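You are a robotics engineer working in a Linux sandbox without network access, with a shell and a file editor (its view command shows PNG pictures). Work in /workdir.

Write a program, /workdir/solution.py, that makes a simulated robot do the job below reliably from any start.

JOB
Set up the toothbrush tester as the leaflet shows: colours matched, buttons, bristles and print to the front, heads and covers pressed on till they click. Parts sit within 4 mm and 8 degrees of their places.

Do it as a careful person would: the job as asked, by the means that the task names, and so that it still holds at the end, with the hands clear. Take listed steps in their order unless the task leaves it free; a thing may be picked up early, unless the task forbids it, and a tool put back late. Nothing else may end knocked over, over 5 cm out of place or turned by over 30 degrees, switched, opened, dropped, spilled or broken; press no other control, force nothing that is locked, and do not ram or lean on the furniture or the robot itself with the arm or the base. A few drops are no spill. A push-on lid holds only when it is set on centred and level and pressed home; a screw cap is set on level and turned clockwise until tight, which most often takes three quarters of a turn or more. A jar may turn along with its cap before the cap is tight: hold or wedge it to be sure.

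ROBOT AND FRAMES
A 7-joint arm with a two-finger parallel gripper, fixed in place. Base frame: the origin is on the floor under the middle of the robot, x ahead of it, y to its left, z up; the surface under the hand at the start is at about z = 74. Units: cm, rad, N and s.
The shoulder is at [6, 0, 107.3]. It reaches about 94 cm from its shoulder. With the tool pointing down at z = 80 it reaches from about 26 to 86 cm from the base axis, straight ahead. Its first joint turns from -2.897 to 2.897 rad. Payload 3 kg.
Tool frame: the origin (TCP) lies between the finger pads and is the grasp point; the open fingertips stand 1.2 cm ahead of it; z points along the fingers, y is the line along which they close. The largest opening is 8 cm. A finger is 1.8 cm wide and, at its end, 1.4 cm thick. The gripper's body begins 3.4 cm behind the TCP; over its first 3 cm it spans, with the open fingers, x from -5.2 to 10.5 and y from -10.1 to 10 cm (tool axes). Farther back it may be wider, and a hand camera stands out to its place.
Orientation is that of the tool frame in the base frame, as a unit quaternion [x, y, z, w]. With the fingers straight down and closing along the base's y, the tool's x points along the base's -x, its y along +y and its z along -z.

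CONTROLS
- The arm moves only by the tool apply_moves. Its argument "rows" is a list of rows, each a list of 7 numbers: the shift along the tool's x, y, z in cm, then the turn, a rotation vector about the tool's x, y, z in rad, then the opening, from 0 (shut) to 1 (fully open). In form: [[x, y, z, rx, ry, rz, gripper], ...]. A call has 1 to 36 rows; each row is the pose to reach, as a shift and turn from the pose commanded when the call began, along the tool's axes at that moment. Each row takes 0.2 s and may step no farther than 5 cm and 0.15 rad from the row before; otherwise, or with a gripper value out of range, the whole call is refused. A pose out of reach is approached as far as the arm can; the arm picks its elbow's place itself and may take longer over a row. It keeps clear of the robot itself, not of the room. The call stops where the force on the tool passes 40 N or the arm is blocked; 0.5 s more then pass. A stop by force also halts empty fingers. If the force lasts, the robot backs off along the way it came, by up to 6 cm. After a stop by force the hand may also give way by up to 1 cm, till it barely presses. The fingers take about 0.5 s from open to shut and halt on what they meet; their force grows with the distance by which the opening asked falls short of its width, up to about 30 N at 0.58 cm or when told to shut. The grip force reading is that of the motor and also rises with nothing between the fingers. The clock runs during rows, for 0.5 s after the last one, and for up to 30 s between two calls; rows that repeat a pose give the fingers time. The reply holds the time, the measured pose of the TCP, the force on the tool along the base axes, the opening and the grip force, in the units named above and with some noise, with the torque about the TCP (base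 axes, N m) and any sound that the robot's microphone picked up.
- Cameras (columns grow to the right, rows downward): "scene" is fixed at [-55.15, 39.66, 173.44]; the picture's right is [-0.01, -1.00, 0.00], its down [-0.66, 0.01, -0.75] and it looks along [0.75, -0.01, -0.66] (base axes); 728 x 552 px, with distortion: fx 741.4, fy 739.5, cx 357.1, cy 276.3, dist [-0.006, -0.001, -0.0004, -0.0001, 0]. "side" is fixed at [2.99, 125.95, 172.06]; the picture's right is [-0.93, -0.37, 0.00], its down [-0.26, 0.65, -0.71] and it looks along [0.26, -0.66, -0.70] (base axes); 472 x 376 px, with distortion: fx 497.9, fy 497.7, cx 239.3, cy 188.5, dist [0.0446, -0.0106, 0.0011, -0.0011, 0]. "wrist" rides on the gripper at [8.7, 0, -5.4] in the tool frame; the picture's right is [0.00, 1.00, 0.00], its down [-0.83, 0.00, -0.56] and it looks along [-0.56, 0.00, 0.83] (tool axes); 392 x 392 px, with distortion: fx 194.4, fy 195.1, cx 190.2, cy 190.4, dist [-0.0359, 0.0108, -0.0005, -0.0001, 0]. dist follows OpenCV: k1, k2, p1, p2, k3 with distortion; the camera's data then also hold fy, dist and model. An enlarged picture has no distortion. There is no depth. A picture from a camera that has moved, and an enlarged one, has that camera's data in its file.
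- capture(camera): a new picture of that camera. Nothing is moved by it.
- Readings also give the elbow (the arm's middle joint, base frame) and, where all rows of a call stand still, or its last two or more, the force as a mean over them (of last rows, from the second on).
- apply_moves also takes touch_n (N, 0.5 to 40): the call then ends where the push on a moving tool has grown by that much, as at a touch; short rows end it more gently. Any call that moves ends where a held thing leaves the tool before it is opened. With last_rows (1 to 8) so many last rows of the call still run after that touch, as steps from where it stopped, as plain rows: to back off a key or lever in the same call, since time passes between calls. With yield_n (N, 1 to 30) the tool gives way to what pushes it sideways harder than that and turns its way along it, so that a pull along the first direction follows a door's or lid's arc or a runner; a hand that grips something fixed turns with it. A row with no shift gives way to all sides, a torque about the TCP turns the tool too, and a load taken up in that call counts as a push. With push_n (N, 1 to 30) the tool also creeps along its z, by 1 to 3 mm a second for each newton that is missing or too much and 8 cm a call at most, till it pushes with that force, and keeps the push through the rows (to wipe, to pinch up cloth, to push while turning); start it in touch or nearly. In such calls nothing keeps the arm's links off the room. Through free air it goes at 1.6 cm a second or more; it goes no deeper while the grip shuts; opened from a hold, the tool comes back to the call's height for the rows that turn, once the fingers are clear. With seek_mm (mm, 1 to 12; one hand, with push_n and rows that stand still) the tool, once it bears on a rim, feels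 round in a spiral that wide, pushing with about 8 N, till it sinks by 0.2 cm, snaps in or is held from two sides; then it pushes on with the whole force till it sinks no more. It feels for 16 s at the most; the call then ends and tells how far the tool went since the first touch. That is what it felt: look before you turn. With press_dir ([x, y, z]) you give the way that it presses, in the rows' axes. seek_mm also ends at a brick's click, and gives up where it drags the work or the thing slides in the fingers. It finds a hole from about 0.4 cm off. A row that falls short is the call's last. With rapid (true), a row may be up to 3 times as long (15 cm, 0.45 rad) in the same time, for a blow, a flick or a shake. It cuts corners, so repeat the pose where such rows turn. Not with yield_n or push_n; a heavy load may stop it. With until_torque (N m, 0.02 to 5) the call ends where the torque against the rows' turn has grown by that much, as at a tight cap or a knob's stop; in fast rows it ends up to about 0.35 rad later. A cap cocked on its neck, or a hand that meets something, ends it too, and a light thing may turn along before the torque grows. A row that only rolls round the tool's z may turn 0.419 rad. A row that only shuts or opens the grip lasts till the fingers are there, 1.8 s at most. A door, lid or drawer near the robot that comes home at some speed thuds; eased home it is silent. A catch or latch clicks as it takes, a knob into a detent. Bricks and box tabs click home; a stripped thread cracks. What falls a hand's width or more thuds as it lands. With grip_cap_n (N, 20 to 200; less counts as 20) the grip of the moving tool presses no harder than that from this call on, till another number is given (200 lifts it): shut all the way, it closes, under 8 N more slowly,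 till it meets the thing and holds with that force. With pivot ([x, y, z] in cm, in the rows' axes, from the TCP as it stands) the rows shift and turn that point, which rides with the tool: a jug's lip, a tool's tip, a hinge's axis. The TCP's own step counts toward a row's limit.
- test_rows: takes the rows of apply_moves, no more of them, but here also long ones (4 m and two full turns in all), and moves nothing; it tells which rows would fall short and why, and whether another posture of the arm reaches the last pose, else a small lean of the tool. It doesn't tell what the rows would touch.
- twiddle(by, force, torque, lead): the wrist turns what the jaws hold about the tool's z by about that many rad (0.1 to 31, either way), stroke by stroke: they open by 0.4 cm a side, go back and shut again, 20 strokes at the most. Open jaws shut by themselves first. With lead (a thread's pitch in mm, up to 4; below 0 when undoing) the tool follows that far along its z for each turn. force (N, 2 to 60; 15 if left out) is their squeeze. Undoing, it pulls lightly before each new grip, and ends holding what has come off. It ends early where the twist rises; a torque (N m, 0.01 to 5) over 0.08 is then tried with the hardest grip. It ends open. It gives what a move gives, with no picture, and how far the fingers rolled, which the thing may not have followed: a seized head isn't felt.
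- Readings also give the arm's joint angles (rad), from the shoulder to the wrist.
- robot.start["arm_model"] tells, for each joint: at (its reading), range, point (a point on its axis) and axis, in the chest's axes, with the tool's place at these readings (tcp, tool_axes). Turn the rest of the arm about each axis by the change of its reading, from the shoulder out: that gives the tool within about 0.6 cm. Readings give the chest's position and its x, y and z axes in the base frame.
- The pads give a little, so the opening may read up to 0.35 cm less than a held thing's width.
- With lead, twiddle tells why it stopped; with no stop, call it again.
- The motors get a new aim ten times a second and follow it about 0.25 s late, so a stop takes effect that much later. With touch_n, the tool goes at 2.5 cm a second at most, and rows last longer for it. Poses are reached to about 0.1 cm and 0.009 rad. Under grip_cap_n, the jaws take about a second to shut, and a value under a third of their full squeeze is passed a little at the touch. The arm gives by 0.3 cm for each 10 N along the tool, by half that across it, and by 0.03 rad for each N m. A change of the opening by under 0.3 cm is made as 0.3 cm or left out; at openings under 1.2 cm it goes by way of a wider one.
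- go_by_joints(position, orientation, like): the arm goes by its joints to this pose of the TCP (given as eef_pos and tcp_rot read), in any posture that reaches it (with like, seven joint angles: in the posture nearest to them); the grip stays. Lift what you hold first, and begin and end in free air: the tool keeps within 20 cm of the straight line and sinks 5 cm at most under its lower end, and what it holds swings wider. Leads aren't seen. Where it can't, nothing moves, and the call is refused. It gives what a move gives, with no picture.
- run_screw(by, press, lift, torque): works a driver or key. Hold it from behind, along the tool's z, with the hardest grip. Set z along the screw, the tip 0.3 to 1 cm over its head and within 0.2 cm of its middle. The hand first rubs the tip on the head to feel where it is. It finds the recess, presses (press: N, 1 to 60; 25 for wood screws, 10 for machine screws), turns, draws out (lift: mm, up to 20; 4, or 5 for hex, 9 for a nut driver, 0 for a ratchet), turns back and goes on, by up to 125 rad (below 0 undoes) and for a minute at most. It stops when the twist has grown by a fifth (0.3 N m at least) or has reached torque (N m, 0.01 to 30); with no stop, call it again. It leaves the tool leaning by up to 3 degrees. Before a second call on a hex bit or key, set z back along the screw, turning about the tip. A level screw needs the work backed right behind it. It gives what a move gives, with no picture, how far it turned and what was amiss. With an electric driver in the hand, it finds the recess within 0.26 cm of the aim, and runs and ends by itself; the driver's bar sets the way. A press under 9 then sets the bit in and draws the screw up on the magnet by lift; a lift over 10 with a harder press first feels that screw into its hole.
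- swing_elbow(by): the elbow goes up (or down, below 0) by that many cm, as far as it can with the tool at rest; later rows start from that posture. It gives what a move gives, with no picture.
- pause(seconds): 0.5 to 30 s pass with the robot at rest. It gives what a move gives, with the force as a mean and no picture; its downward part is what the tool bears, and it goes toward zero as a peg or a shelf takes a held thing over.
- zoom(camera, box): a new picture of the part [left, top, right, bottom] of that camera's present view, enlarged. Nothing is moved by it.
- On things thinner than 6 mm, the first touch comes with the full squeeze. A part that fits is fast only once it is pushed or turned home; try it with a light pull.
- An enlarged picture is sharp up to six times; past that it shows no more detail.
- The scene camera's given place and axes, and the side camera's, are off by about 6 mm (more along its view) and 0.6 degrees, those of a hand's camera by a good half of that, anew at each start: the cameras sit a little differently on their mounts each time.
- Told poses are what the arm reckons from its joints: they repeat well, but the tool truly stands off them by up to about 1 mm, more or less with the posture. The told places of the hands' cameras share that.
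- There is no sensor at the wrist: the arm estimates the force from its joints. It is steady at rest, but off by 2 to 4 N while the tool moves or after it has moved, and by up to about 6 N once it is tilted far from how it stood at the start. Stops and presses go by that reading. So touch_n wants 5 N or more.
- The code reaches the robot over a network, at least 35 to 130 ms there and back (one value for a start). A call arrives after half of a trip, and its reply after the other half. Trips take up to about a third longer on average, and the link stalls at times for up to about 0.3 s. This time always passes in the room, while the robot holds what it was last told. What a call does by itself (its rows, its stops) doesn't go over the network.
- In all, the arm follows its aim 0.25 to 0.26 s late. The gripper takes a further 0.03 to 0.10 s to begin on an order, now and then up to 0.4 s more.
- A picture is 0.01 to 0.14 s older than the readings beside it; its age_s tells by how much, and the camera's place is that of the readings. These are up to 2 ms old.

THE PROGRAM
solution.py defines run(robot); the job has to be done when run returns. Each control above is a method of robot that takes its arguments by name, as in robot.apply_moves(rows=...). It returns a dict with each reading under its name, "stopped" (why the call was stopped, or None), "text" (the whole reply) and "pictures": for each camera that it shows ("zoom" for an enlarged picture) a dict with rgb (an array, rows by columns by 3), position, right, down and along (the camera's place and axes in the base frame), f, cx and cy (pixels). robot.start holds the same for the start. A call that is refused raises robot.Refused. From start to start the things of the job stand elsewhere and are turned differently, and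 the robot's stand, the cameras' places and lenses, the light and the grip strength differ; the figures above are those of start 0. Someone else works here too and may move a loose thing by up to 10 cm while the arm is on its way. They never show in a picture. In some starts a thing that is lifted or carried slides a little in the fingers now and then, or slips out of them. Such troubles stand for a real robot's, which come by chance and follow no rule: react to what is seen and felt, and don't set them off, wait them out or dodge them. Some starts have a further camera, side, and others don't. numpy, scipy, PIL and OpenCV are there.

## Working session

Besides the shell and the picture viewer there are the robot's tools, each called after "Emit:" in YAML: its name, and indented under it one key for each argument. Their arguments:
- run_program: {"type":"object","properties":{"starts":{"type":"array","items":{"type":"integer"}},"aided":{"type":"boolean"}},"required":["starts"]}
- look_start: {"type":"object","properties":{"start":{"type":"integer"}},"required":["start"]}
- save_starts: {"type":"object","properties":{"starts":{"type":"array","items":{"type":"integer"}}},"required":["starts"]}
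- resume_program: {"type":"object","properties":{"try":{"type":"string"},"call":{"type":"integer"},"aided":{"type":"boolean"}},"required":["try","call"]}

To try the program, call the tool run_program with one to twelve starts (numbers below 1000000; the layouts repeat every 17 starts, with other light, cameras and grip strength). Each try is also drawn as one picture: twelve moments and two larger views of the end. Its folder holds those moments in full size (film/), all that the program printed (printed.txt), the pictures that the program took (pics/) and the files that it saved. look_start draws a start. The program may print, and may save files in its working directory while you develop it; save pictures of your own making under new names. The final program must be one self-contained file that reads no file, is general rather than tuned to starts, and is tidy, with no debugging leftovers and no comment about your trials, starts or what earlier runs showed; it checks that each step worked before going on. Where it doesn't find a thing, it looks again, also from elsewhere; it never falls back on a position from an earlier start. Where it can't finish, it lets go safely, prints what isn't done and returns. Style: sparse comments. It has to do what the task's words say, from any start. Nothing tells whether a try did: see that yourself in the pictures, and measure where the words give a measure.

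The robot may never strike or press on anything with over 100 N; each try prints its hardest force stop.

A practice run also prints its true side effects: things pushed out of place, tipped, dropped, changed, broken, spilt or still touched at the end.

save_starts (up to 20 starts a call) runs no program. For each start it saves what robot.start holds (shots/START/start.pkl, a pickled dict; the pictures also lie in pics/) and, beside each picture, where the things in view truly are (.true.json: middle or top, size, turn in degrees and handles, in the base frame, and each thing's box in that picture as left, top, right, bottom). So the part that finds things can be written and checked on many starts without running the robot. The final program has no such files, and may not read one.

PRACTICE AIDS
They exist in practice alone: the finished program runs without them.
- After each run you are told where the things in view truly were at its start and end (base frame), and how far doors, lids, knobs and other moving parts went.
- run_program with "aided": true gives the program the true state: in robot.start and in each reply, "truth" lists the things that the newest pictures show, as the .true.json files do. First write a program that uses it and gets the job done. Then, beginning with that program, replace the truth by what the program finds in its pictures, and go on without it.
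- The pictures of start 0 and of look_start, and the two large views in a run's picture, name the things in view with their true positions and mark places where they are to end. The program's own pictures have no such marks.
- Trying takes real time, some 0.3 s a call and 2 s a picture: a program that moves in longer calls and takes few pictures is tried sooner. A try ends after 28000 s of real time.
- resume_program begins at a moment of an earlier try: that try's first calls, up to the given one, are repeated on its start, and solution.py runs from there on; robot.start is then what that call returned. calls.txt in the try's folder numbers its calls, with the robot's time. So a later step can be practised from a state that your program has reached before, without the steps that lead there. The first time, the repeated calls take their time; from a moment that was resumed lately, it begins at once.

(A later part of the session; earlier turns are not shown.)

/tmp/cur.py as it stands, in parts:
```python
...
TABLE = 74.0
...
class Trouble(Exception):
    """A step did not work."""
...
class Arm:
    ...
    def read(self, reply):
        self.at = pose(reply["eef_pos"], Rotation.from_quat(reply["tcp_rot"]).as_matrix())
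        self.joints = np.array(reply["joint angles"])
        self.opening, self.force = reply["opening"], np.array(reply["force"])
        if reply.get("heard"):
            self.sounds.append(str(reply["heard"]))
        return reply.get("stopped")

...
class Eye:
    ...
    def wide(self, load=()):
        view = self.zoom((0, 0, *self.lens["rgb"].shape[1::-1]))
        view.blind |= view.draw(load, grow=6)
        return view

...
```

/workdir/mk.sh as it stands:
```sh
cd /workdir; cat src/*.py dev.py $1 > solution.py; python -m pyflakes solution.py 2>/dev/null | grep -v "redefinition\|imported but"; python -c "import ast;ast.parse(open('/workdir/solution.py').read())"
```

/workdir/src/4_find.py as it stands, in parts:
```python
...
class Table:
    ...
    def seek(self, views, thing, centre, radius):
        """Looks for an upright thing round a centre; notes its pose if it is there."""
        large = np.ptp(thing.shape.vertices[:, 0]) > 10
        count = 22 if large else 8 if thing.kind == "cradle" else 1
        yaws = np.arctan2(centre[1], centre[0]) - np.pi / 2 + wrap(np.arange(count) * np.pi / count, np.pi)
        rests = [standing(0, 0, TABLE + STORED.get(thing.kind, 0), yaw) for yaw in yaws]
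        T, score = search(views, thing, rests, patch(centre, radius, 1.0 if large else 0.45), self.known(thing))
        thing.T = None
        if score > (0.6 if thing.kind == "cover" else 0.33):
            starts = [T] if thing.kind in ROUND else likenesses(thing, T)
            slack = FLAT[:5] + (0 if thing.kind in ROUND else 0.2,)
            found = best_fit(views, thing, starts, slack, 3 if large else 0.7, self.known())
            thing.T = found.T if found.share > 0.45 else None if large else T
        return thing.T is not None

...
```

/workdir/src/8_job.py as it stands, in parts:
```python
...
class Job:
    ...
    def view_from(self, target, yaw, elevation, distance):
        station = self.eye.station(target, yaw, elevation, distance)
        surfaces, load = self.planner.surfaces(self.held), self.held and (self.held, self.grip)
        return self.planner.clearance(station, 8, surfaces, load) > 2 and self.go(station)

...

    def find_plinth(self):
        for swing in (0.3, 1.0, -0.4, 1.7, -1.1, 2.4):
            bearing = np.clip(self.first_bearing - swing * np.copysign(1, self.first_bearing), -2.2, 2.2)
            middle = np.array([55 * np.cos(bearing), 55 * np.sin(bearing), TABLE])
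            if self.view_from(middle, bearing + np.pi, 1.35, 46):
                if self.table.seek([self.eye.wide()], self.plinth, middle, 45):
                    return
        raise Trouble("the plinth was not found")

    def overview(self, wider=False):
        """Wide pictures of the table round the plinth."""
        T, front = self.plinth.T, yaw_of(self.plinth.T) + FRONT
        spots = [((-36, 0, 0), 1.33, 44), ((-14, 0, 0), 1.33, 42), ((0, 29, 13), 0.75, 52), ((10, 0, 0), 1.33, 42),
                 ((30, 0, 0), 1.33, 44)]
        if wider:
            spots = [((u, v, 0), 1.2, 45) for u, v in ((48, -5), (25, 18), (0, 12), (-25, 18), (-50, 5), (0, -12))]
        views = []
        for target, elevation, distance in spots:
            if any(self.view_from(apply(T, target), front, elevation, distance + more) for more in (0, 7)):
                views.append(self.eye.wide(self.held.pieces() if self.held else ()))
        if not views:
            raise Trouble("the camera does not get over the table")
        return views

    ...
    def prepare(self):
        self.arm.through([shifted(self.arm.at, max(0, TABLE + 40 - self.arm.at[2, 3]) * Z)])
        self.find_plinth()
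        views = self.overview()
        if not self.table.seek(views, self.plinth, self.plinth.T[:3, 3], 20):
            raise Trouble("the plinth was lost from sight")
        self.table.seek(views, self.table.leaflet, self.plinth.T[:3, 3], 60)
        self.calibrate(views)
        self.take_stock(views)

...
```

```bash
cd /workdir && cat runs/052_start1035/printed.txt; echo; cat runs/052_start1027/printed.txt; echo; wc -l runs/052_start10*/calls.txt; grep -v "apply_moves$\|zoom$\|go_by_joints$" runs/052_start1035/calls.txt | head; cat tw.py; ls *.pkl; cat src/7_plan.py
```

```text
the tester is set up

the plinth was lost from sight
the plinth was lost from sight
the plinth was lost from sight
not done: cradle, cradle, cradle, teal handle, pink handle, black handle, teal head, pink head, black head, teal cover, pink cover, black cover, card

   63 runs/052_start1027/calls.txt
  598 runs/052_start1028/calls.txt
  453 runs/052_start1029/calls.txt
  410 runs/052_start1030/calls.txt
  424 runs/052_start1031/calls.txt
  434 runs/052_start1032/calls.txt
  429 runs/052_start1033/calls.txt
  468 runs/052_start1034/calls.txt
  447 runs/052_start1035/calls.txt
  446 runs/052_start1036/calls.txt
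 4172 total
1 0.1 s capture
# python tw.py RUNDIR... : replays the first plinth search from the saved pictures of any try
from ld import *
import sys,glob,json
def load(f,mount=CAMERA):
    p=json.load(open(f[:-3]+'json')); p['rgb']=cv2.imread(f)[...,::-1]
    cam=pose(p['position'],Rotation.from_matrix(np.stack([p['right'],p['down'],p['along']],1)).as_matrix()); tool=cam@inverse(CAMERA)
    v=View(p,tool@mount,[apply(tool,q) for q in [box((-3,2.0),(-10,10),(-5,-3.4))]+finger_pieces(8)]); v.tool=tool; return v
if __name__=='__main__':
  for d in sys.argv[1:]:
    V=[load(f) for f in sorted(glob.glob(d+'/pics/*_zoom.png'))[:6]]
    t=Table(); P=t.plinth; out=[]
    for vs,c,r in ((V[:1],None,45),(V[1:6],1,20)):
        if c is None:
            a=vs[0].camera; c=a[:3,3]+a[:3,2]*(TABLE-a[2,3])/a[2,2]
        else: c=T0[:3,3]
        yaws=np.arctan2(c[1],c[0])-np.pi/2+wrap(np.arange(22)*np.pi/22,np.pi)
        T,sc=search(vs,P,[standing(0,0,TABLE,y) for y in yaws],patch(c,r,1.0),[])
        f=best_fit(vs,P,[T],FLAT,3,[]); T0=f.T
        out.append(f'score {sc:.2f} share {f.share:.2f} {f.T[:2,3].round(1)} {np.degrees(yaw_of(f.T)):.1f}')
    print(d[5:],*out,sep=' | ',flush=True)
layouts.pkl
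state.pkl


# ---------------------------------------------------------------- planning

HOVER = 6.0
LOW = 4.7                       # a load is carried at least this high over the table
NOTHING = np.zeros((1, 3))      # stands for no surface at all
SYMMETRY = {"cradle": 2, "cover": 4}


@dataclass(eq=False)
class Grasp:
    T: np.ndarray       # the tool's pose in the thing's frame
    width: float
    cost: float = 0.0
    play: float = 1.8   # how much wider the fingers stand as they come down
    skew: float = 0.0   # how far the hand must lean across the thing to reach it

    def tool(self, T):
        return T @ self.T @ pose(R=turn(self.skew * X))

    def akin(self, other):
        """Whether both hold the same corner of the card, with each finger on the same face."""
        return self.T[0, 3] * other.T[0, 3] > 0 and self.T[:3, 1] @ other.T[:3, 1] > 0


def level(tool):
    return lean_of(tool) > 1.5


def backed(tool, distance):
    """Where the hand comes from: from above, or from behind if one finger is to go under the thing."""
    return shifted(tool, distance * (-tool[:3, 2] if abs(tool[2, 1]) > 0.36 else Z))


def grasps(points, yaws, tilts, width, cost=0.0):
    return [Grasp(pose(point, down(yaw, tilt)), width, cost + 0.05 * k)
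            for k, point in enumerate(points) for yaw in yaws for tilt in tilts]


FRONT, BACK = -np.pi / 2, np.pi / 2
TILTS = (0, -0.25, 0.25, -0.5, 0.5)
ASIDE = (0, -0.5, 0.5, -1, 1, -1.57, 1.57, -2.3, 2.3, 3.14)
GRASPS = {
    "cradle": [grasp for yaw, width in ((FRONT, 4.0), (BACK, 4.0), (0, 4.8), (np.pi, 4.8)) for grasp in
               grasps([(0, 0, 2.2), (0, 0, 2.55)], [yaw], TILTS + (-0.8, 0.8), width, 0.01 * width)
               + grasps([turn(yaw * Z) @ (-1.4, 0, 2.3)], [yaw], (0.55, 0.65, 0.8), width)],
    "handle": [grasp for a in ASIDE for grasp in grasps([(0, 0, 12)], [FRONT + a], TILTS, 2.35, 0.3 * abs(a))],
    "head": [grasp for a in ASIDE for grasp in grasps([(0, 0, 4.9)], [FRONT + a], TILTS, 0.9, 0.3 * abs(a))],
    "cover": grasps([(0, 0, 1.6), (0, 0, 1.9)], (FRONT, BACK, 0, np.pi), TILTS, 1.9),
    "card": [grasp for side in (-1, 1) for way, cost in ((1, 0), (-1, 2.5)) for grasp in
             grasps([(9.0 * side, 0, 13.0)], [0 if side * way > 0 else np.pi],
                    -way * np.array([0, 0.3, 0.6, 0.97, 1.08, 1.2]), 0.3, cost)],
}
# Points on the card's rim, each with the way across to the far edge.
RIM = ([(np.array([x, 0, 7 + 7 * k]), -14 * k * Z) for k in (-1, 1) for x in (-9, -4, 0, 4, 9)]
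       + [(np.array([10 * k, 0, z]), -20 * k * X) for k in (-1, 1) for z in (1, 4, 7, 10, 13)])
# Where a lying part is taken: heights along its axis, and how far above that axis.
LYING = {"cradle": ((2.45, 1.7, 1.1), (0, 0.7, 1.4)), "handle": ((11.3, 9.5), (0.1, 0.45, 0.8)),
         "head": ((6.3,), (0.7, 1.08)), "cover": ((1.5, 1.0), (0.45, 0.8))}


def grasps_for(part):
    """The ways to take a part as it rests."""
    R = part.T[:3, :3]
    if R[2, 2] > 0.8 or part.kind == "card":
        return GRASPS[part.kind]
    heights, lifts = LYING[part.kind]
    size = np.ptp(part.shape.vertices, axis=0)
    if part.kind in ROUND:
        across = [(unit(np.cross(R[:, 2], Z)), 2.45 if part.kind == "handle" else 1.2, heights)]
        if part.kind == "head":
            across.append((unit(R[:, 2] * (1, 1, 0)), size[2], (size[2] / 2,)))
    else:
        across = [(R[:, k], size[k], heights if k < 2 else (size[k] / 2,)) for k in range(3) if abs(R[2, k]) < 0.35]
    found, centre = [], -0.3 * Y * (part.kind == "head")
    for axis, width, heights in across:
        for y in (axis, -axis):
            z = -unit(Z - y * y[2])
            axes = np.c_[np.cross(y, z), y, z]
            for (k, height), lift, tilt in product(enumerate(heights), lifts, np.arange(-0.45, 0.8, 0.15)):
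                tool = pose(apply(part.T, centre + height * Z) - lift * z, axes @ turn(tilt * Y))
                found.append(Grasp(inverse(part.T) @ tool, width, 0.05 * k + 0.3 * lift))
    return found


def hand_boxes(opening):
    """Lowest and highest (x, |y|, z) of boxes round the hand, in the tool frame. The first three are a finger."""
    h = opening / 2
    return np.array([[(-0.95, h, -1.1), (0.95, h + 1.45, 1.22)],
                     [(-1.1, h + 0.4, -2.0), (1.1, h + 2.2, -0.6)],
                     [(-1.3, h + 0.4, -3.4), (1.3, h + 2.9, -2.0)],
                     [(-3.3, -3.3, -11), (3.3, 10.3, -3.4)],
                     [(-5.3, -2.3, -9), (10.6, 2.3, -3.4)],
                     [(-5.5, -5.5, -30), (5.5, 5.5, -11)]])


def box_gap(points, low, high):
    """The least distance from the points to a box; it is negative if one lies inside."""
    out = np.array([np.maximum(a - column, column - b) for column, a, b in zip(points.T, low, high)])
    deepest = out.max(0).min(initial=np.inf)
    return deepest if deepest < 0 else np.sqrt((np.maximum(out, 0) ** 2).sum(0).min(initial=np.inf))


class Planner:
    """Finds grasps and paths that the arm reaches and that keep clear of the things on the table."""

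    def __init__(self, arm, table):
        self.arm, self.table = arm, table

    def surfaces(self, *but):
        return np.vstack([NOTHING] + [apply(thing.T, thing.shape.skin) for thing in self.table.known(*but)])

    def clearance(self, T, opening, surfaces, load=None, thinner=0.3):
        """The least gap from the hand, or from a load (thing, its pose in the tool frame), to these surfaces
        and the table. The fingers, whose shape is known best, count as somewhat thinner."""
        local = apply(inverse(T), surfaces[norm(surfaces - T[:3, 3]) < 34])
        folded = np.c_[local[:, 0], abs(local[:, 1]), local[:, 2]]
        gaps = []
        for i, (low, high) in enumerate(hand_boxes(opening)):
            corners = apply(T, box(*zip(low * (1, 0, 1) - high * Y, high)))
            gaps.append(min(box_gap(folded, low, high), self.table.gap(corners)) + thinner * (i < 3))
        if load:
            thing, grip = load
            corners = thing.shape.vertices
            gaps += [box_gap(apply(inverse(grip), local), corners.min(0), corners.max(0)),
                     thing.points(T @ grip)[:, 2].min() - TABLE]
        return min(gaps)

    def elbow_room(self, T, surfaces, drift=0.0):
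        """The least gap from the wrist and forearm to these surfaces. It counts as small where the elbow
        or the wrist is stretched, and as negative beyond the arm's reach."""
        joints = self.arm.solve(T)
        if joints is None:
            return -1.0
        centres, radii = self.arm.limbs(joints)
        gaps = np.minimum(self.table.gap(centres[:, None]), cdist(centres, surfaces).min(1)) - radii - drift
        # A nearly straight wrist flips over unless the fingers stay in the arm's plane.
        _, shoulder, _, elbow, twist, bend, _ = joints
        wrist = max(0.8 + (11 - 4 * abs(twist)) * bend, 1.6 * (abs(bend * np.sin(twist)) < 0.035))
        return min(*gaps, 10 + 9 * shoulder, 8 * elbow - 2.9, wrist, 20 - 10 * abs(twist))

    def reachable(self, T, surfaces, drift=0.0):
        return self.elbow_room(T, surfaces, drift) > 1.5

    def risk(self, part, T, grasp, surfaces):
        """What it costs that the arm comes near other things as it comes down on the part, were that at T."""
        tool, opening = grasp.tool(T), grasp.width + grasp.play
        own = apply(inverse(grasp.T), part.shape.skin)
        if min(box_gap(np.c_[own[:, 0], abs(own[:, 1]), own[:, 2]], *b) for b in hand_boxes(opening)[3:]) < 0.3:
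            return np.inf
        hand = np.inf
        for distance in (0, 1.5, 3.5, HOVER):
            hand = min(hand, self.clearance(backed(tool, distance), opening, surfaces))
            if hand <= 0.42:
                return np.inf
        stations = [tool, backed(tool, HOVER)] + [shifted(tool, 30 * Z)] * int(level(tool))
        arm = min(self.elbow_room(station, surfaces) for station in stations)
        return 0.3 * max(0.7 - hand, 0) + 0.3 * max(4.5 - arm, 0) if arm > 1.5 else np.inf

    def takes(self, part, *ignored, among=None):
        """The grasps with which the hand gets at the part where it is."""
        surfaces, found = self.surfaces(part, *ignored), []
        for grasp in grasps_for(part) if among is None else among:
            options = [grasp, replace(grasp, play=0.9, cost=grasp.cost + 0.7)]
            if part.kind == "card" and part.T[2, 2] > 0.99:
                options += [replace(grasp, skew=skew, cost=grasp.cost + 5) for skew in (-0.06, 0.06, -0.13, 0.13)]
            for option in options:
                risk = self.risk(part, part.T, option, surfaces)
                if risk < np.inf:
                    found.append(replace(option, cost=option.cost + risk))
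                    break
        return [grasp for grasp in found if not grasp.skew] or found

    def link(self, part, options, targets, check=None):
        """The best of the grasps that serves at one of the targets, given as (pose, cost), with that pose."""
        if not options or not targets:
            return None
        surfaces, holds = self.surfaces(part), np.array([grasp.T for grasp in options])
        tools = np.array([T for T, _ in targets])[:, None] @ holds
        costs = (lean_of(tools) ** 2 + lean_of(part.T @ holds) ** 2 + [0.3 * part.mishaps(hold) for hold in holds]
                 + 0.04 * abs(wrap(twist_of(tools) - self.arm.bearing(tools) - np.pi))
                 + np.add.outer([cost for _, cost in targets], [grasp.cost for grasp in options]))
        lowest = (tools[..., 2, :3] @ box((-5.3, 10.6), (0,), (-3.4,)).T).min(-1) + tools[..., 2, 3]
        costs[(lean_of(tools) > 1.45) | (lowest < TABLE + 0.4)] = np.inf
        least, best = np.inf, None
        for i, k in zip(*np.unravel_index(np.argsort(costs, axis=None, kind="stable"), costs.shape)):
            if costs[i, k] >= least:
                break
            grasp, target = options[k], targets[i][0]
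            total = costs[i, k] + self.risk(part, target, Grasp(grasp.T, grasp.width), surfaces)
            if total < least and (check is None or check(grasp, target)):
                least, best = total, (grasp, target)
        return best

    def room(self, part, T, surfaces):
        """The gap round the part, were it at T."""
        corners = part.shape.vertices
        return box_gap(apply(inverse(T), surfaces), corners.min(0), corners.max(0))

    def free_spots(self, part, surfaces, onward):
        """A few roomy and a few handy spots on the table, with their costs. Handy ones are near the part and
        its way onward, and well away from the table's edge."""
        spots = apply(self.table.plinth.T, box(np.arange(-39, 40, 3), np.arange(-18, 16, 3), (0,)))
        around = lathe((0, 4))[::4]
        spots = spots[self.table.bare((spots[:, None] + around).reshape(-1, 3)).reshape(len(spots), -1).all(1)]
        room = np.minimum(cdist(spots[:, :2], surfaces[:, :2]).min(1), 13)
        strain = np.interp(norm(spots[:, :2]), (36, 46, 58, 80), (1.5, 0, 0, 1.2))
        costs = ((0.04 + 0.008 * part.size) * (13 - room) + strain + 0.02 * norm((spots - part.middle())[:, :2])
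                 + np.interp(self.table.inset(spots), (0, 12, 15, 40), (2.4, 0, 0, 1.2)))
        if onward is not None:
            costs += 0.12 * norm((spots - onward[:3, 3])[:, :2])
        chosen = []
        for ranking, count, apart in ((4 * strain - room, 5, 8), (costs, 10, 4)):
            for k in np.argsort(ranking):
                if room[k] > 4 and len(chosen) < count and all(norm(spots[k] - spots[i]) > apart for i in chosen):
                    chosen.append(k)
        return [(spots[k], costs[k]) for k in chosen]

    def stopovers(self, part, onward=None):
        """Poses on free spots of the table, with their costs, from which the part is easier to take."""
        surfaces = self.surfaces(part)
        tips = [(0.4, 1)] if part.kind in SYMMETRY else []
        if tips and part.T[2, 2] < -0.5:
            tips += [(1.57, 2), (2.2 if part.kind == "cover" else 1.95, 2.5)]
        rests = [(np.eye(3), 0.0)] + [(turn(tip * axis), cost) for tip, cost in tips for axis in (X, -X, Y, -Y)]
        if part.T[2, 2] < 0.8 and part.kind != "card":
            rests.append((part.T[:3, :3], 5))
        found = []
        for spot, toll in self.free_spots(part, surfaces, onward):
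            for R, cost in rests:
                for yaw in np.arange(12) * np.pi / 6:
                    T = part.resting(turn(yaw * Z) @ R)
                    T = shifted(T, (spot - part.middle(T)) * (1, 1, 0))
                    back = onward[:3, 1] if onward is not None else None if part.faced else spot * (1, 1, 0)
                    if self.room(part, T, surfaces) > 2 and self.table.bears(part, T):
                        found.append((T, cost + toll + (0 if back is None else angle(T[:3, 1], back))))
        return found

    def obstacles(self, part):
        """A grasp that only loose parts are in the way of, and those parts."""
        loose = [other for other in self.table.known(part) if other.kind in ROUND and not other.done]
        choices = [(grasp, [other for other in loose if self.hinders(other, other.T, part, grasp)])
                   for grasp in self.takes(part, *loose)]
        return min(choices, key=lambda choice: len(choice[1]) + choice[0].cost, default=(None, []))

    def hinders(self, other, T, part, grasp):
        alone = self.risk(part, part.T, grasp, NOTHING)
        return self.risk(part, part.T, grasp, apply(T, other.shape.skin)) > alone + 0.4

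    def ways_apart(self, part):
        """The tops of a small part, and shifts for it: the shortest after which the hand gets at it, then those
        that give it the most room."""
        surfaces, skin, middle = self.surfaces(part), apply(part.T, part.shape.skin), part.middle()
        ends = np.array_split(skin[np.argsort(-skin @ part.T[:3, 2])], 1 + (part.kind in ROUND and part.T[2, 2] < 0.8))
        tops = [end[end[:, 2] > end[:, 2].max() - 0.1].mean(0) for end in ends]
        others = surfaces[surfaces[:, 2] > skin[:, 2].min() + 0.2]

        def rooms(way, shares):
            return [self.room(part, shifted(part.T, t * way), others) for t in shares]

        def frees(way):
            start, *later = rooms(way, np.linspace(0, 1, 9))
            return (min(later) > min(start, 0.6) - 0.2 and self.table.inset(middle + way) > 5
                    and all(self.takes(replace(part, T=shifted(part.T, t * way)), part) for t in (0.75, 1)))

        def ways(*lengths):
            return [way for length in lengths for way in lathe((0, length))[::2]
                    if self.table.bears(part, shifted(part.T, way))]

        def toll(way):
            return 2 * max(norm((middle + way)[:2]) - 80, 0) - sum(rooms(way, (0.2, 0.5, 1)))

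        return tops, list(islice(filter(frees, ways(3, 5, 8, 12)), 4)) + sorted(ways(4.5), key=toll)[:3]

    def scoop(self, card):
        """A grasp under a raised edge of a lying card, how the card then hangs from it, and stations that tilt
        the card up about its far edge and lift it."""
        surfaces, up, found = self.surfaces(card), np.sign(card.T[2, 1]) * Y, []
        for (point, across), side, pitch in product(RIM, (-1, 1), (0.75, 0.9, 1.05, 1.15)):
            hold = pose(point + 0.6 * unit(across), np.c_[np.cross(side * up, unit(across)), side * up, unit(across)])
            grasp = Grasp(shifted(hold, (pitch - 0.4) * up), 2.1 * pitch, play=1.0, skew=side * pitch)
            risk = self.risk(card, card.T, grasp, surfaces)
            if risk < np.inf:
                tool = grasp.tool(card.T)
                lever = tool[:3, 3] - apply(card.T, point + across)
                stations = [shifted(tool, (turn(tilt * tool[:3, 0]) @ lever - lever) * (0.8, 0.8, 1))
                            for tilt in np.linspace(0, grasp.skew, 9)]
                stations.append(shifted(stations[-1], HOVER * Z))
                if (all(self.clearance(T, 1, surfaces) > 0.42 for T in stations)
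                        and self.passable(stations[-1:], 1, (card, inverse(hold)))):
                    cost = risk + 3 * pitch + 0.02 * norm(point - 7 * Z) + card.mishaps(hold)
                    found.append((cost, grasp, hold, stations))
        return min(found, key=lambda option: option[0])[1:] if found else None

    def beds(self, card):
        """Poses, with their costs, from which the slanting card falls flat on open ground near the table's edge."""
        face, foot = card.T[:3, 1] * np.sign(card.T[2, 1]), min(card.points(), key=lambda point: point[2])
        slanting = shifted(card.T, -foot)
        flat = pose(R=turn(unit(np.cross(face, Z)) * angle(face, Z))) @ slanting
        surfaces, found = self.surfaces(card), []
        for along, inset, yaw in product(np.arange(-48, 49, 4), (10, 13), np.arange(12) * np.pi / 6):
            place = self.table.edge @ standing(along, inset, 0, yaw) @ pose(-card.middle(flat) * (1, 1, 0))
            if self.room(card, place @ flat, surfaces) > 1.5 and self.table.bears(card, place @ flat):
                found.append((place @ slanting, 0.05 * norm(card.middle(place @ flat) - card.middle())))
        return found

    def ways_off(self, card):
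        """The middle of a card that rests on other things, and the shifts that best bring it down on the table."""
        top, surfaces, heights = card.middle() + 0.15 * Z, self.surfaces(card), card.points()[:, 2]
        surfaces, axes = surfaces[surfaces[:, 2] < heights.max()], turn(yaw_of(card.T) * Z)

        def under(way):
            return (abs((surfaces - top - way) @ axes[:, :2]) < (10.6, 7.6)).all(1)

        def toll(way):
            swept = np.any([under(t * way) for t in np.linspace(0, 1, 6)], 0) & ~under(0)
            inset = self.table.inset(top + way)
            return (swept @ np.where(surfaces[:, 2] > heights.min(), 1, 0.05) + under(way).sum() + norm(way)
                    + inset + 30 * max(8 - inset, norm((top + way)[:2]) - 80, 0))

        ways = lathe(*[(TABLE + 0.5 - top[2], distance) for distance in range(4, 23, 3)])[::2]
        return [top], sorted(ways, key=toll)[:5]

    def way_out(self, part):
        """Where to set the shut fingertips on a part that is hemmed in, and the shift that draws it clear."""
        surfaces = self.surfaces(part)
        tops, ways = self.ways_off(part) if part.kind == "card" else self.ways_apart(part)
        hands = [down(self.arm.bearing(part.T) + np.pi + aside, tilt)
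                 for tilt in (0, -0.15, 0.15, -0.4, 0.4, -0.65, 0.65)
                 for aside in sorted(np.arange(-11, 13) * np.pi / 12, key=abs)]
        hands.sort(key=lambda R: part.mishaps(inverse(part.T) @ pose(R=R)))
        for margin, way, top, R in product((0.9, 0.3), ways, tops, hands):
            edges = box((-0.9, 0.9), (0,), (1.2,)) @ R.T
            edges = edges[edges[:, 2] < edges[:, 2].min() + 0.3]
            for lead in (0, 0.4, 0.8)[:1 + len(edges)]:
                tool = pose(top + lead * unit(way) - edges.mean(0), R)
                stations = [shifted(tool, d) for d in (0 * Z, way, way * (0.5, 0.5, 0), 1.5 * Z, HOVER * Z)]
                if (all(self.clearance(T, 0, surfaces, thinner=margin) > margin + 0.25 for T in stations)
                        and all(self.reachable(T, surfaces) for T in stations)):
                    return tool, way * (1, 1, 0)
        return None

    def way_to_edge(self, card, options):
        """Poses by which a flat card slides to where the hand can take it by a corner that juts over the edge."""
        edge, surfaces = self.table.edge, self.surfaces(card)
        face = pose(R=turn(np.sign(card.T[2, 1]) * np.pi / 2 * X)) @ pose(-7 * Z)
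        us, vs, yaws = np.arange(-62, 63, 2), np.arange(2, 62, 2), np.arange(24) * np.pi / 12
        spots, low = box(us, vs, (0,)), apply(inverse(edge), surfaces[surfaces[:, 2] < TABLE + 0.5])
        gaps = np.array([cdist(*(p @ turn(yaw * Z)[:, :2] / (10, 7) for p in (spots, low)), "chebyshev").min(1) - 1
                         for yaw in yaws])
        places = apply(edge, spots)
        open_ground = (self.table.bare(places) | (norm(places - card.middle()) < 15)) & (spots[:, 1] > 3)
        toll = np.where(open_ground & (norm(places[:, :2]) < 83), 1 + 100 * np.maximum(0.2 - gaps, 0), np.inf)
        toll = toll.reshape(len(yaws), len(us), len(vs))
        toll[:, [0, -1]] = toll[:, :, [0, -1]] = np.inf

        def laid(k, i, j, inset=0.0):
            return edge @ standing(us[i], vs[j] + inset, 0.15, yaws[k]) @ face

        here, steps = inverse(edge) @ card.T @ inverse(face), box(*[(-1, 0, 1)] * 3).astype(int)
        start = round(yaw_of(here) / yaws[1]) % len(yaws), abs(us - here[0, 3]).argmin(), abs(vs - here[1, 3]).argmin()
        cost = np.full(toll.shape, np.inf)
        cost[start] = 0
        for _ in range(100):
            reached = ndimage.grey_erosion(cost, structure=-0.3 * norm(steps).reshape(3, 3, 3), mode="wrap")
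            cost = np.minimum(cost, reached + toll)
        for k, i in zip(*np.unravel_index(np.argsort(cost[:, :, 1], axis=None), cost.shape[:2])):
            if not cost[k, i, 1] < 400:
                return []
            moved = laid(k, i, 1, inset=0.7)
            jutting = [grasp for grasp in options if self.table.gap(grasp.tool(moved)[None, :3, 3]) > 1.5]
            if any(self.risk(card, moved, grasp, surfaces) < 0.3 for grasp in jutting):
                cells = [np.array([k, i, 1])]
                while tuple(cells[-1]) != start:
                    around = (cells[-1] + steps) % cost.shape
                    cells.append(around[np.argmin(cost[tuple(around.T)] + 0.3 * norm(steps))])
                return [laid(*cell) for cell in cells[-2::-1] or cells]

    def stroke(self, card, way):
        """Poses of the open fingertips on the card's middle that take it along as much of the way as they can."""
        surfaces, best = self.surfaces(card), []

        def clear(T):
            return self.clearance(shifted(T, 0.3 * Z), 8, surfaces) > 0.7 and self.reachable(T, surfaces)

        for yaw in np.arange(24) * np.pi / 12:
            tools = [pose(card.middle(T) + 1.35 * Z, down(yaw_of(T) + yaw)) for T in [card.T, *way]]
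            best = max(best, list(takewhile(clear, tools)), key=len)
        return best

    def passable(self, stations, opening, load):
        surfaces = self.surfaces(load[0])
        poses = stations[:1] + [T for A, B in zip(stations, stations[1:]) for T in self.arm.line(A, B, 2.0)]
        return (all(self.clearance(T, opening, surfaces, load) > 2.05 for T in poses)
                and all(self.reachable(T, surfaces, drift=4) for T in poses[::-3]))

    def low_road(self, goal, opening, load):
        """Stations that lead low along a line before the plinth, and then up beside the goal."""
        plinth = self.table.plinth.T
        for distance, tilt in product(range(8, 15), (0, 0.12, 0.25)):
            top = pose(goal[:3, 3] - distance * plinth[:3, 1], down(yaw_of(plinth) + FRONT, tilt))
            foot = shifted(top, (TABLE + LOW - load[0].points(top @ load[1])[:, 2].min()) * Z)
            corner = shifted(foot, (self.arm.aim - foot)[:3, 3] @ plinth[:3, 0] * plinth[:3, 0])
            if self.passable([corner, foot, top], opening, load):
                return corner, foot, top
        return ()

    def side_road(self, goal, side, opening, load):
        """Stations that lead the card round the outer brush on that side, rather than over the brushes."""
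        plinth = self.table.plinth.T
        start = shifted(self.arm.aim, (goal - self.arm.aim)[2, 3] * Z)
        far_end = inverse(plinth @ pose((-10 * side, 4.6, 0))) @ goal
        for depths, yaw in product(((), (3,), (-7, 3)), (0.3, 0.5, 0.7)):
            stations = [plinth @ standing(12 * side, depth, 0, -yaw * side) @ far_end for depth in depths]
            if self.passable([start, *stations, goal], opening, load):
                return stations
        return ()

    def path(self, goal, opening, load=None):
        """Two stations, over the start and over the goal, drawn in where the arm's reach is short."""
        arm, start = self.arm, self.arm.aim
        surfaces = self.surfaces(*(load or ())[:1])
        if not self.reachable(goal, surfaces):
            return None
        ends = start, goal
        needs = [min(1.5, self.clearance(T, opening, surfaces, load) - 0.15) for T in ends]
        near = norm(goal[:2, 3] - start[:2, 3]) < 3 and norm(rotvec(inverse(start) @ goal)) < 0.3

        def clear(poses, need):
            return all(self.clearance(T, opening, surfaces, load) >= need for T in poses)

        @cache
        def station(end, height, pull):
            T = ends[end]
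            over = shifted(T, (height - T[2, 3]) * Z - pull * turn(arm.bearing(T) * Z) @ X)
            leg = arm.line(T, over, 1.5)
            if np.allclose(over, T) or all(self.reachable(T, surfaces) for T in leg[::-5]) and clear(leg, needs[end]):
                return over
            return None

        heights = np.r_[start[2, 3], goal[2, 3], np.arange(TABLE + 8, TABLE + 60, 2.5)]
        options = product(heights, (0, 6, 14, 24), (0, 6, 14, 24))
        for height, *pulls in sorted(options, key=lambda o: abs(o[0] - start[2, 3]) + abs(o[0] - goal[2, 3])
                                     - 0.1 * o[0] + 1.5 * (o[1] + o[2])):
            first, second = (station(end, height, pull) for end, pull in enumerate(pulls))
            if first is None or second is None:
                continue
            across = arm.line(first, second, 2.0)
            if near and clear(across, min(needs)):
                return first, second
            if load and min(load[0].points(T @ load[1])[:, 2].min() for T in across) < TABLE + LOW - 0.2:
                continue
            if clear(across, 2.0) and all(self.reachable(T, surfaces, drift=4) for T in across[::-3]):
                return first, second
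        return None
```

```bash
cd /workdir && cp -r src src_old16 && python - <<'EOF'
import re
p='src/4_find.py'; s=open(p).read()
old="""            thing.T = found.T if found.share > 0.45 else None if large else T
"""
new="""            # The plinth is sought before the camera is calibrated, so its colour may make up for poor edges.
            needed = min(0.45, 1.2 - score) if thing is self.plinth else 0.45
            thing.T = found.T if found.share > needed else None if large else T
"""
assert s.count(old)==1; open(p,'w').write(s.replace(old,new))
p='src/8_job.py'; s=open(p).read()
old=s[s.index("    def find_plinth(self):"):s.index("    def overview(self")]
new='''    def find_plinth(self):
        """Looks round till it sees the plinth; gives the wide pictures that bear this out."""
        for swing in (0.3, 1.0, -0.4, 1.7, -1.1, 2.4):
            bearing = np.clip(self.first_bearing - swing * np.copysign(1, self.first_bearing), -2.2, 2.2)
            middle = np.array([55 * np.cos(bearing), 55 * np.sin(bearing), TABLE])
            if self.view_from(middle, bearing + np.pi, 1.35, 46):
                if self.table.seek([self.eye.wide()], self.plinth, middle, 45):
                    views = self.overview()
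                    if self.table.seek(views, self.plinth, self.plinth.T[:3, 3], 20):
                        return views
        raise Trouble("the plinth was not found")

'''
s=s.replace(old,new)
old='''        self.find_plinth()
        views = self.overview()
        if not self.table.seek(views, self.plinth, self.plinth.T[:3, 3], 20):
            raise Trouble("the plinth was lost from sight")
'''
assert s.count(old)==1
s=s.replace(old,"        views = self.find_plinth()\n")
open(p,'w').write(s)
EOF
diff -r src src_old16; sh mk.sh; cat lg.sh
```

```text
diff -r src/4_find.py src_old16/4_find.py
176,178c176
<             # The plinth is sought before the camera is calibrated, so its colour may make up for poor edges.
<             needed = min(0.45, 1.2 - score) if thing is self.plinth else 0.45
<             thing.T = found.T if found.share > needed else None if large else T
---
>             thing.T = found.T if found.share > 0.45 else None if large else T
diff -r src/8_job.py src_old16/8_job.py
97d96
<         """Looks round till it sees the plinth; gives the wide pictures that bear this out."""
103,105c102
<                     views = self.overview()
<                     if self.table.seek(views, self.plinth, self.plinth.T[:3, 3], 20):
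<                         return views
---
>                     return
137c134,137
<         views = self.find_plinth()
---
>         self.find_plinth()
>         views = self.overview()
>         if not self.table.seek(views, self.plinth, self.plinth.T[:3, 3], 20):
>             raise Trouble("the plinth was lost from sight")
# short log of a run
for d in runs/$1*; do echo "== $d"; grep -v "^  sight.*True\|^  held True\|^  short\|^  grasp\|^  stock  \|TOUCH\|snap$\|^  push False\|^MOUNT \|^TAKE\|^  CONFIRMED\|^  calibrate\|^  limbs gap [1-9][0-9]\|^  limbs gap [4-9]\|examined err.*tilt 0\.[0-9].0 \|^REGRIP\|^MOUNT_CARD\|^SET_DOWN card\|is set up" $d/out.txt | cut -c1-${2:-170} | head -${3:-25}; done
```

Emit:
run_program:
  starts: [1027,1035]
  aided: true

```text
start 1027: the program ran to its end; ended at 690 s after 420 calls; force stops 0; side effects: none; picture: runs/053_start1027/film.png
truly, at the start (base frame, cm): brush cradle middle [20.8, 55.2, 75.6], turned -33.0 degrees; teal toothbrush handle middle [27.6, 74.1, 82.0], turned -48.0 degrees; brush cradle middle [42.9, 61.6, 75.6], turned -116.0 degrees; pink toothbrush handle middle [31.8, 69.4, 82.0], turned -48.0 degrees; brush cradle middle [26.4, 35.1, 75.6], turned -98.0 degrees; black toothbrush handle middle [23.5, 78.7, 82.0], turned -48.0 degrees; back card middle [69.8, 32.0, 81.4], turned -26.0 degrees; teal brush head middle [59.4, 23.3, 78.7], turned -49.0 degrees; teal head cover middle [42.0, 19.6, 75.0], turned -16.0 degrees; pink brush head middle [52.2, 31.6, 78.7], turned -49.0 degrees; pink head cover middle [66.4, 18.5, 75.0], turned -57.0 degrees; black brush head middle [55.8, 27.5, 78.7], turned -49.0 degrees; black head cover middle [45.4, 27.1, 75.0], turned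 -65.0 degrees; tester plinth middle [40.0, 47.0, 75.5], turned -45.0 degrees; head holder middle [55.9, 27.5, 75.3], turned -49.0 degrees; poster holder middle [69.8, 32.0, 75.3], turned -26.0 degrees
truly, at the end (base frame, cm): brush cradle middle [44.6, 40.7, 77.9], turned -45.0 degrees; teal toothbrush handle middle [33.6, 51.7, 85.9], turned -45.0 degrees; brush cradle middle [33.6, 51.7, 77.9], turned -45.0 degrees; pink toothbrush handle middle [39.1, 46.2, 85.9], turned -46.0 degrees; brush cradle middle [39.1, 46.2, 77.9], turned -45.0 degrees; black toothbrush handle middle [44.6, 40.7, 85.9], turned -45.0 degrees; back card middle [43.1, 50.1, 82.2], turned -45.0 degrees; teal brush head middle [33.5, 51.6, 95.0], turned -45.0 degrees; teal head cover middle [33.4, 51.4, 97.6], turned -46.0 degrees; pink brush head middle [39.0, 46.1, 95.0], turned -46.0 degrees; pink head cover middle [38.8, 46.0, 97.6], turned -136.0 degrees; black brush head middle [44.5, 40.7, 95.0], turned -45.0 degrees; black head cover middle [44.4, 40.5, 97.6], turned -135.0 degrees; head holder middle [55.9, 27.6, 75.3], turned -49.0 degrees; poster holder middle [69.8, 32.0, 75.3], turned -26.0 degrees

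start 1035: the program ran to its end; ended at 1261 s after 725 calls; force stops 1, the hardest at 41 N; side effects: none; picture: runs/053_start1035/film.png
truly, at the start (base frame, cm): brush cradle middle [19.3, 59.6, 75.6], turned -54.0 degrees; teal toothbrush handle middle [28.8, 66.9, 82.0], turned -40.0 degrees; brush cradle middle [38.4, 69.6, 75.6], turned 24.0 degrees; pink toothbrush handle middle [33.6, 63.0, 82.0], turned -40.0 degrees; brush cradle middle [26.1, 48.5, 75.6], turned 124.0 degrees; black toothbrush handle middle [24.1, 70.9, 82.0], turned -40.0 degrees; back card middle [73.9, 28.1, 81.4], turned -54.0 degrees; teal brush head middle [66.6, 22.0, 78.7], turned -42.0 degrees; teal head cover middle [53.1, 18.6, 75.0], turned 141.0 degrees; pink brush head middle [58.4, 29.3, 78.7], turned -42.0 degrees; pink head cover middle [70.6, 17.6, 75.0], turned -30.0 degrees; black brush head middle [62.5, 25.7, 78.7], turned -42.0 degrees; black head cover middle [48.3, 19.5, 75.0], turned -69.0 degrees; handle holder middle [28.8, 66.9, 75.7], turned -40.0 degrees
truly, at the end (base frame, cm): brush cradle middle [51.7, 40.7, 77.9], turned -45.0 degrees; teal toothbrush handle middle [40.7, 51.7, 85.9], turned -45.0 degrees; brush cradle middle [40.7, 51.7, 77.9], turned -45.0 degrees; pink toothbrush handle middle [46.2, 46.2, 85.9], turned -44.0 degrees; brush cradle middle [46.2, 46.2, 77.9], turned 135.0 degrees; black toothbrush handle middle [51.7, 40.7, 85.9], turned -45.0 degrees; back card middle [50.4, 50.3, 82.2], turned -45.0 degrees; teal brush head middle [40.6, 51.7, 95.0], turned -45.0 degrees; teal head cover middle [40.5, 51.5, 97.6], turned 135.0 degrees; pink brush head middle [46.1, 46.2, 95.0], turned -45.0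 degrees; pink head cover middle [46.0, 46.0, 97.6], turned -45.0 degrees; black brush head middle [51.6, 40.6, 95.0], turned -45.0 degrees; black head cover middle [51.4, 40.5, 97.6], turned -45.0 degrees; head holder middle [62.5, 25.7, 75.3], turned -42.0 degrees; poster holder middle [73.9, 28.1, 75.3], turned -54.0 degrees
```

```bash
cd /workdir && sh lg.sh 053 200 80
```

```text
== runs/053_start1027
SURVEY call 402
END calls 420 t 689.7 done 13
== runs/053_start1035
  stock pink cover err [-0.48  0.37  0.05] yaw -14.7 tilt 0.0/0 share 1.00 v5
  limbs gap 2.9 dev 0.4 q [ 1.11  1.13  0.04  1.07 -0.05  0.93 -2.4 ]
   [267] {} uv [ 24.4 -12.3   6.2] F [-0.8, -2.5, 0.6] op 0.0 in row 11: the held thing left the tool 
the teal cover slipped out
SURVEY call 267
  examined err [0.07 0.06 0.06] yaw -0.3 tilt 90.2/90 up [ 0.01  1.   -0.  ] uv [ 21.7 -17.4   0.9] share 0.97 v85
SET_DOWN teal cover call 303 t 495.5
  examined err [0.09 0.04 0.06] yaw 0.4 tilt 90.0/90 up [-0.03  1.   -0.  ] uv [ 21.  -12.    0.9] share 0.93 v91
SET_DOWN teal cover call 328 t 546.0
   [329] {} uv [ 20.6 -12.1   8. ] F [1.8, -0.5, -0.3] op 0.0 in row 4: the held thing left the tool 
the teal cover slipped out
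SURVEY call 329
  examined err [0.03 0.05 0.06] yaw 0.1 tilt 89.9/90 up [-0.01  1.    0.  ] uv [ 15.3 -13.1   0.8] share 0.93 v101
SET_DOWN teal cover call 364 t 619.2
   [365] {} uv [ 20.9 -11.9   7.5] F [0.0, 1.0, -2.0] op 0.0 in row 16: the held thing left the tool 
the teal cover slipped out
SURVEY call 365
   !! teal head cover [58.8, 22.8, 75.4] -53.0 -> [59.6, 23.5, 75.0] -51.0 tilt 0 uv [25.5 -7.8  0.9]
  stock pink cover err [ 0.44 -0.42  0.05] yaw 43.2 tilt 0.0/0 share 0.99 v108
FREE teal cover call 393 t 670.3
DRAG teal cover call 393 t 670.3
   !! teal head cover [59.7, 23.5, 75.0] -51.0 -> [57.2, 24.6, 75.1] -51.0 tilt 0 uv [23.  -8.7  1. ]
   [420] {} uv [ -7.8 -10.3   6.1] F [-1.2, 0.5, -0.1] op 0.0 in row 14: the held thing left the tool 
the teal cover slipped out
SURVEY call 420
  examined err [0.08 0.05 0.06] yaw 0.3 tilt 90.7/90 up [-0.01  1.   -0.01] uv [ -6.5 -15.    0.9] share 0.94 v124
SET_DOWN teal cover call 455 t 789.2
  examined err [0.07 0.08 0.06] yaw -0.0 tilt 90.4/90 up [-0.    1.   -0.01] uv [-21.1 -12.    0.9] share 0.92 v130
SET_DOWN teal cover call 480 t 843.4
   [513] {} uv [-12.2 -10.4   6.3] F [-1.3, 0.7, -0.8] op 0.0 in row 5: the held thing left the tool 
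the teal cover slipped out
SURVEY call 513
FREE pink cover call 581 t 1014.0
DRAG pink cover call 581 t 1014.0
   !! pink head cover [70.6, 17.6, 75.0] -30.0 -> [72.2, 18.1, 75.0] -29.0 tilt 0 uv [38.2 -2.7  0.9]
   [588] {'push_n': 8} uv [38.3 -2.2  3.5] F [0.3, -0.6, -1.8] op 0.0 in row 8: the force on the tool passed its limit at 41 N (the readings are from after the stop) 
SURVEY call 707
END calls 725 t 1261.0 done 13
```

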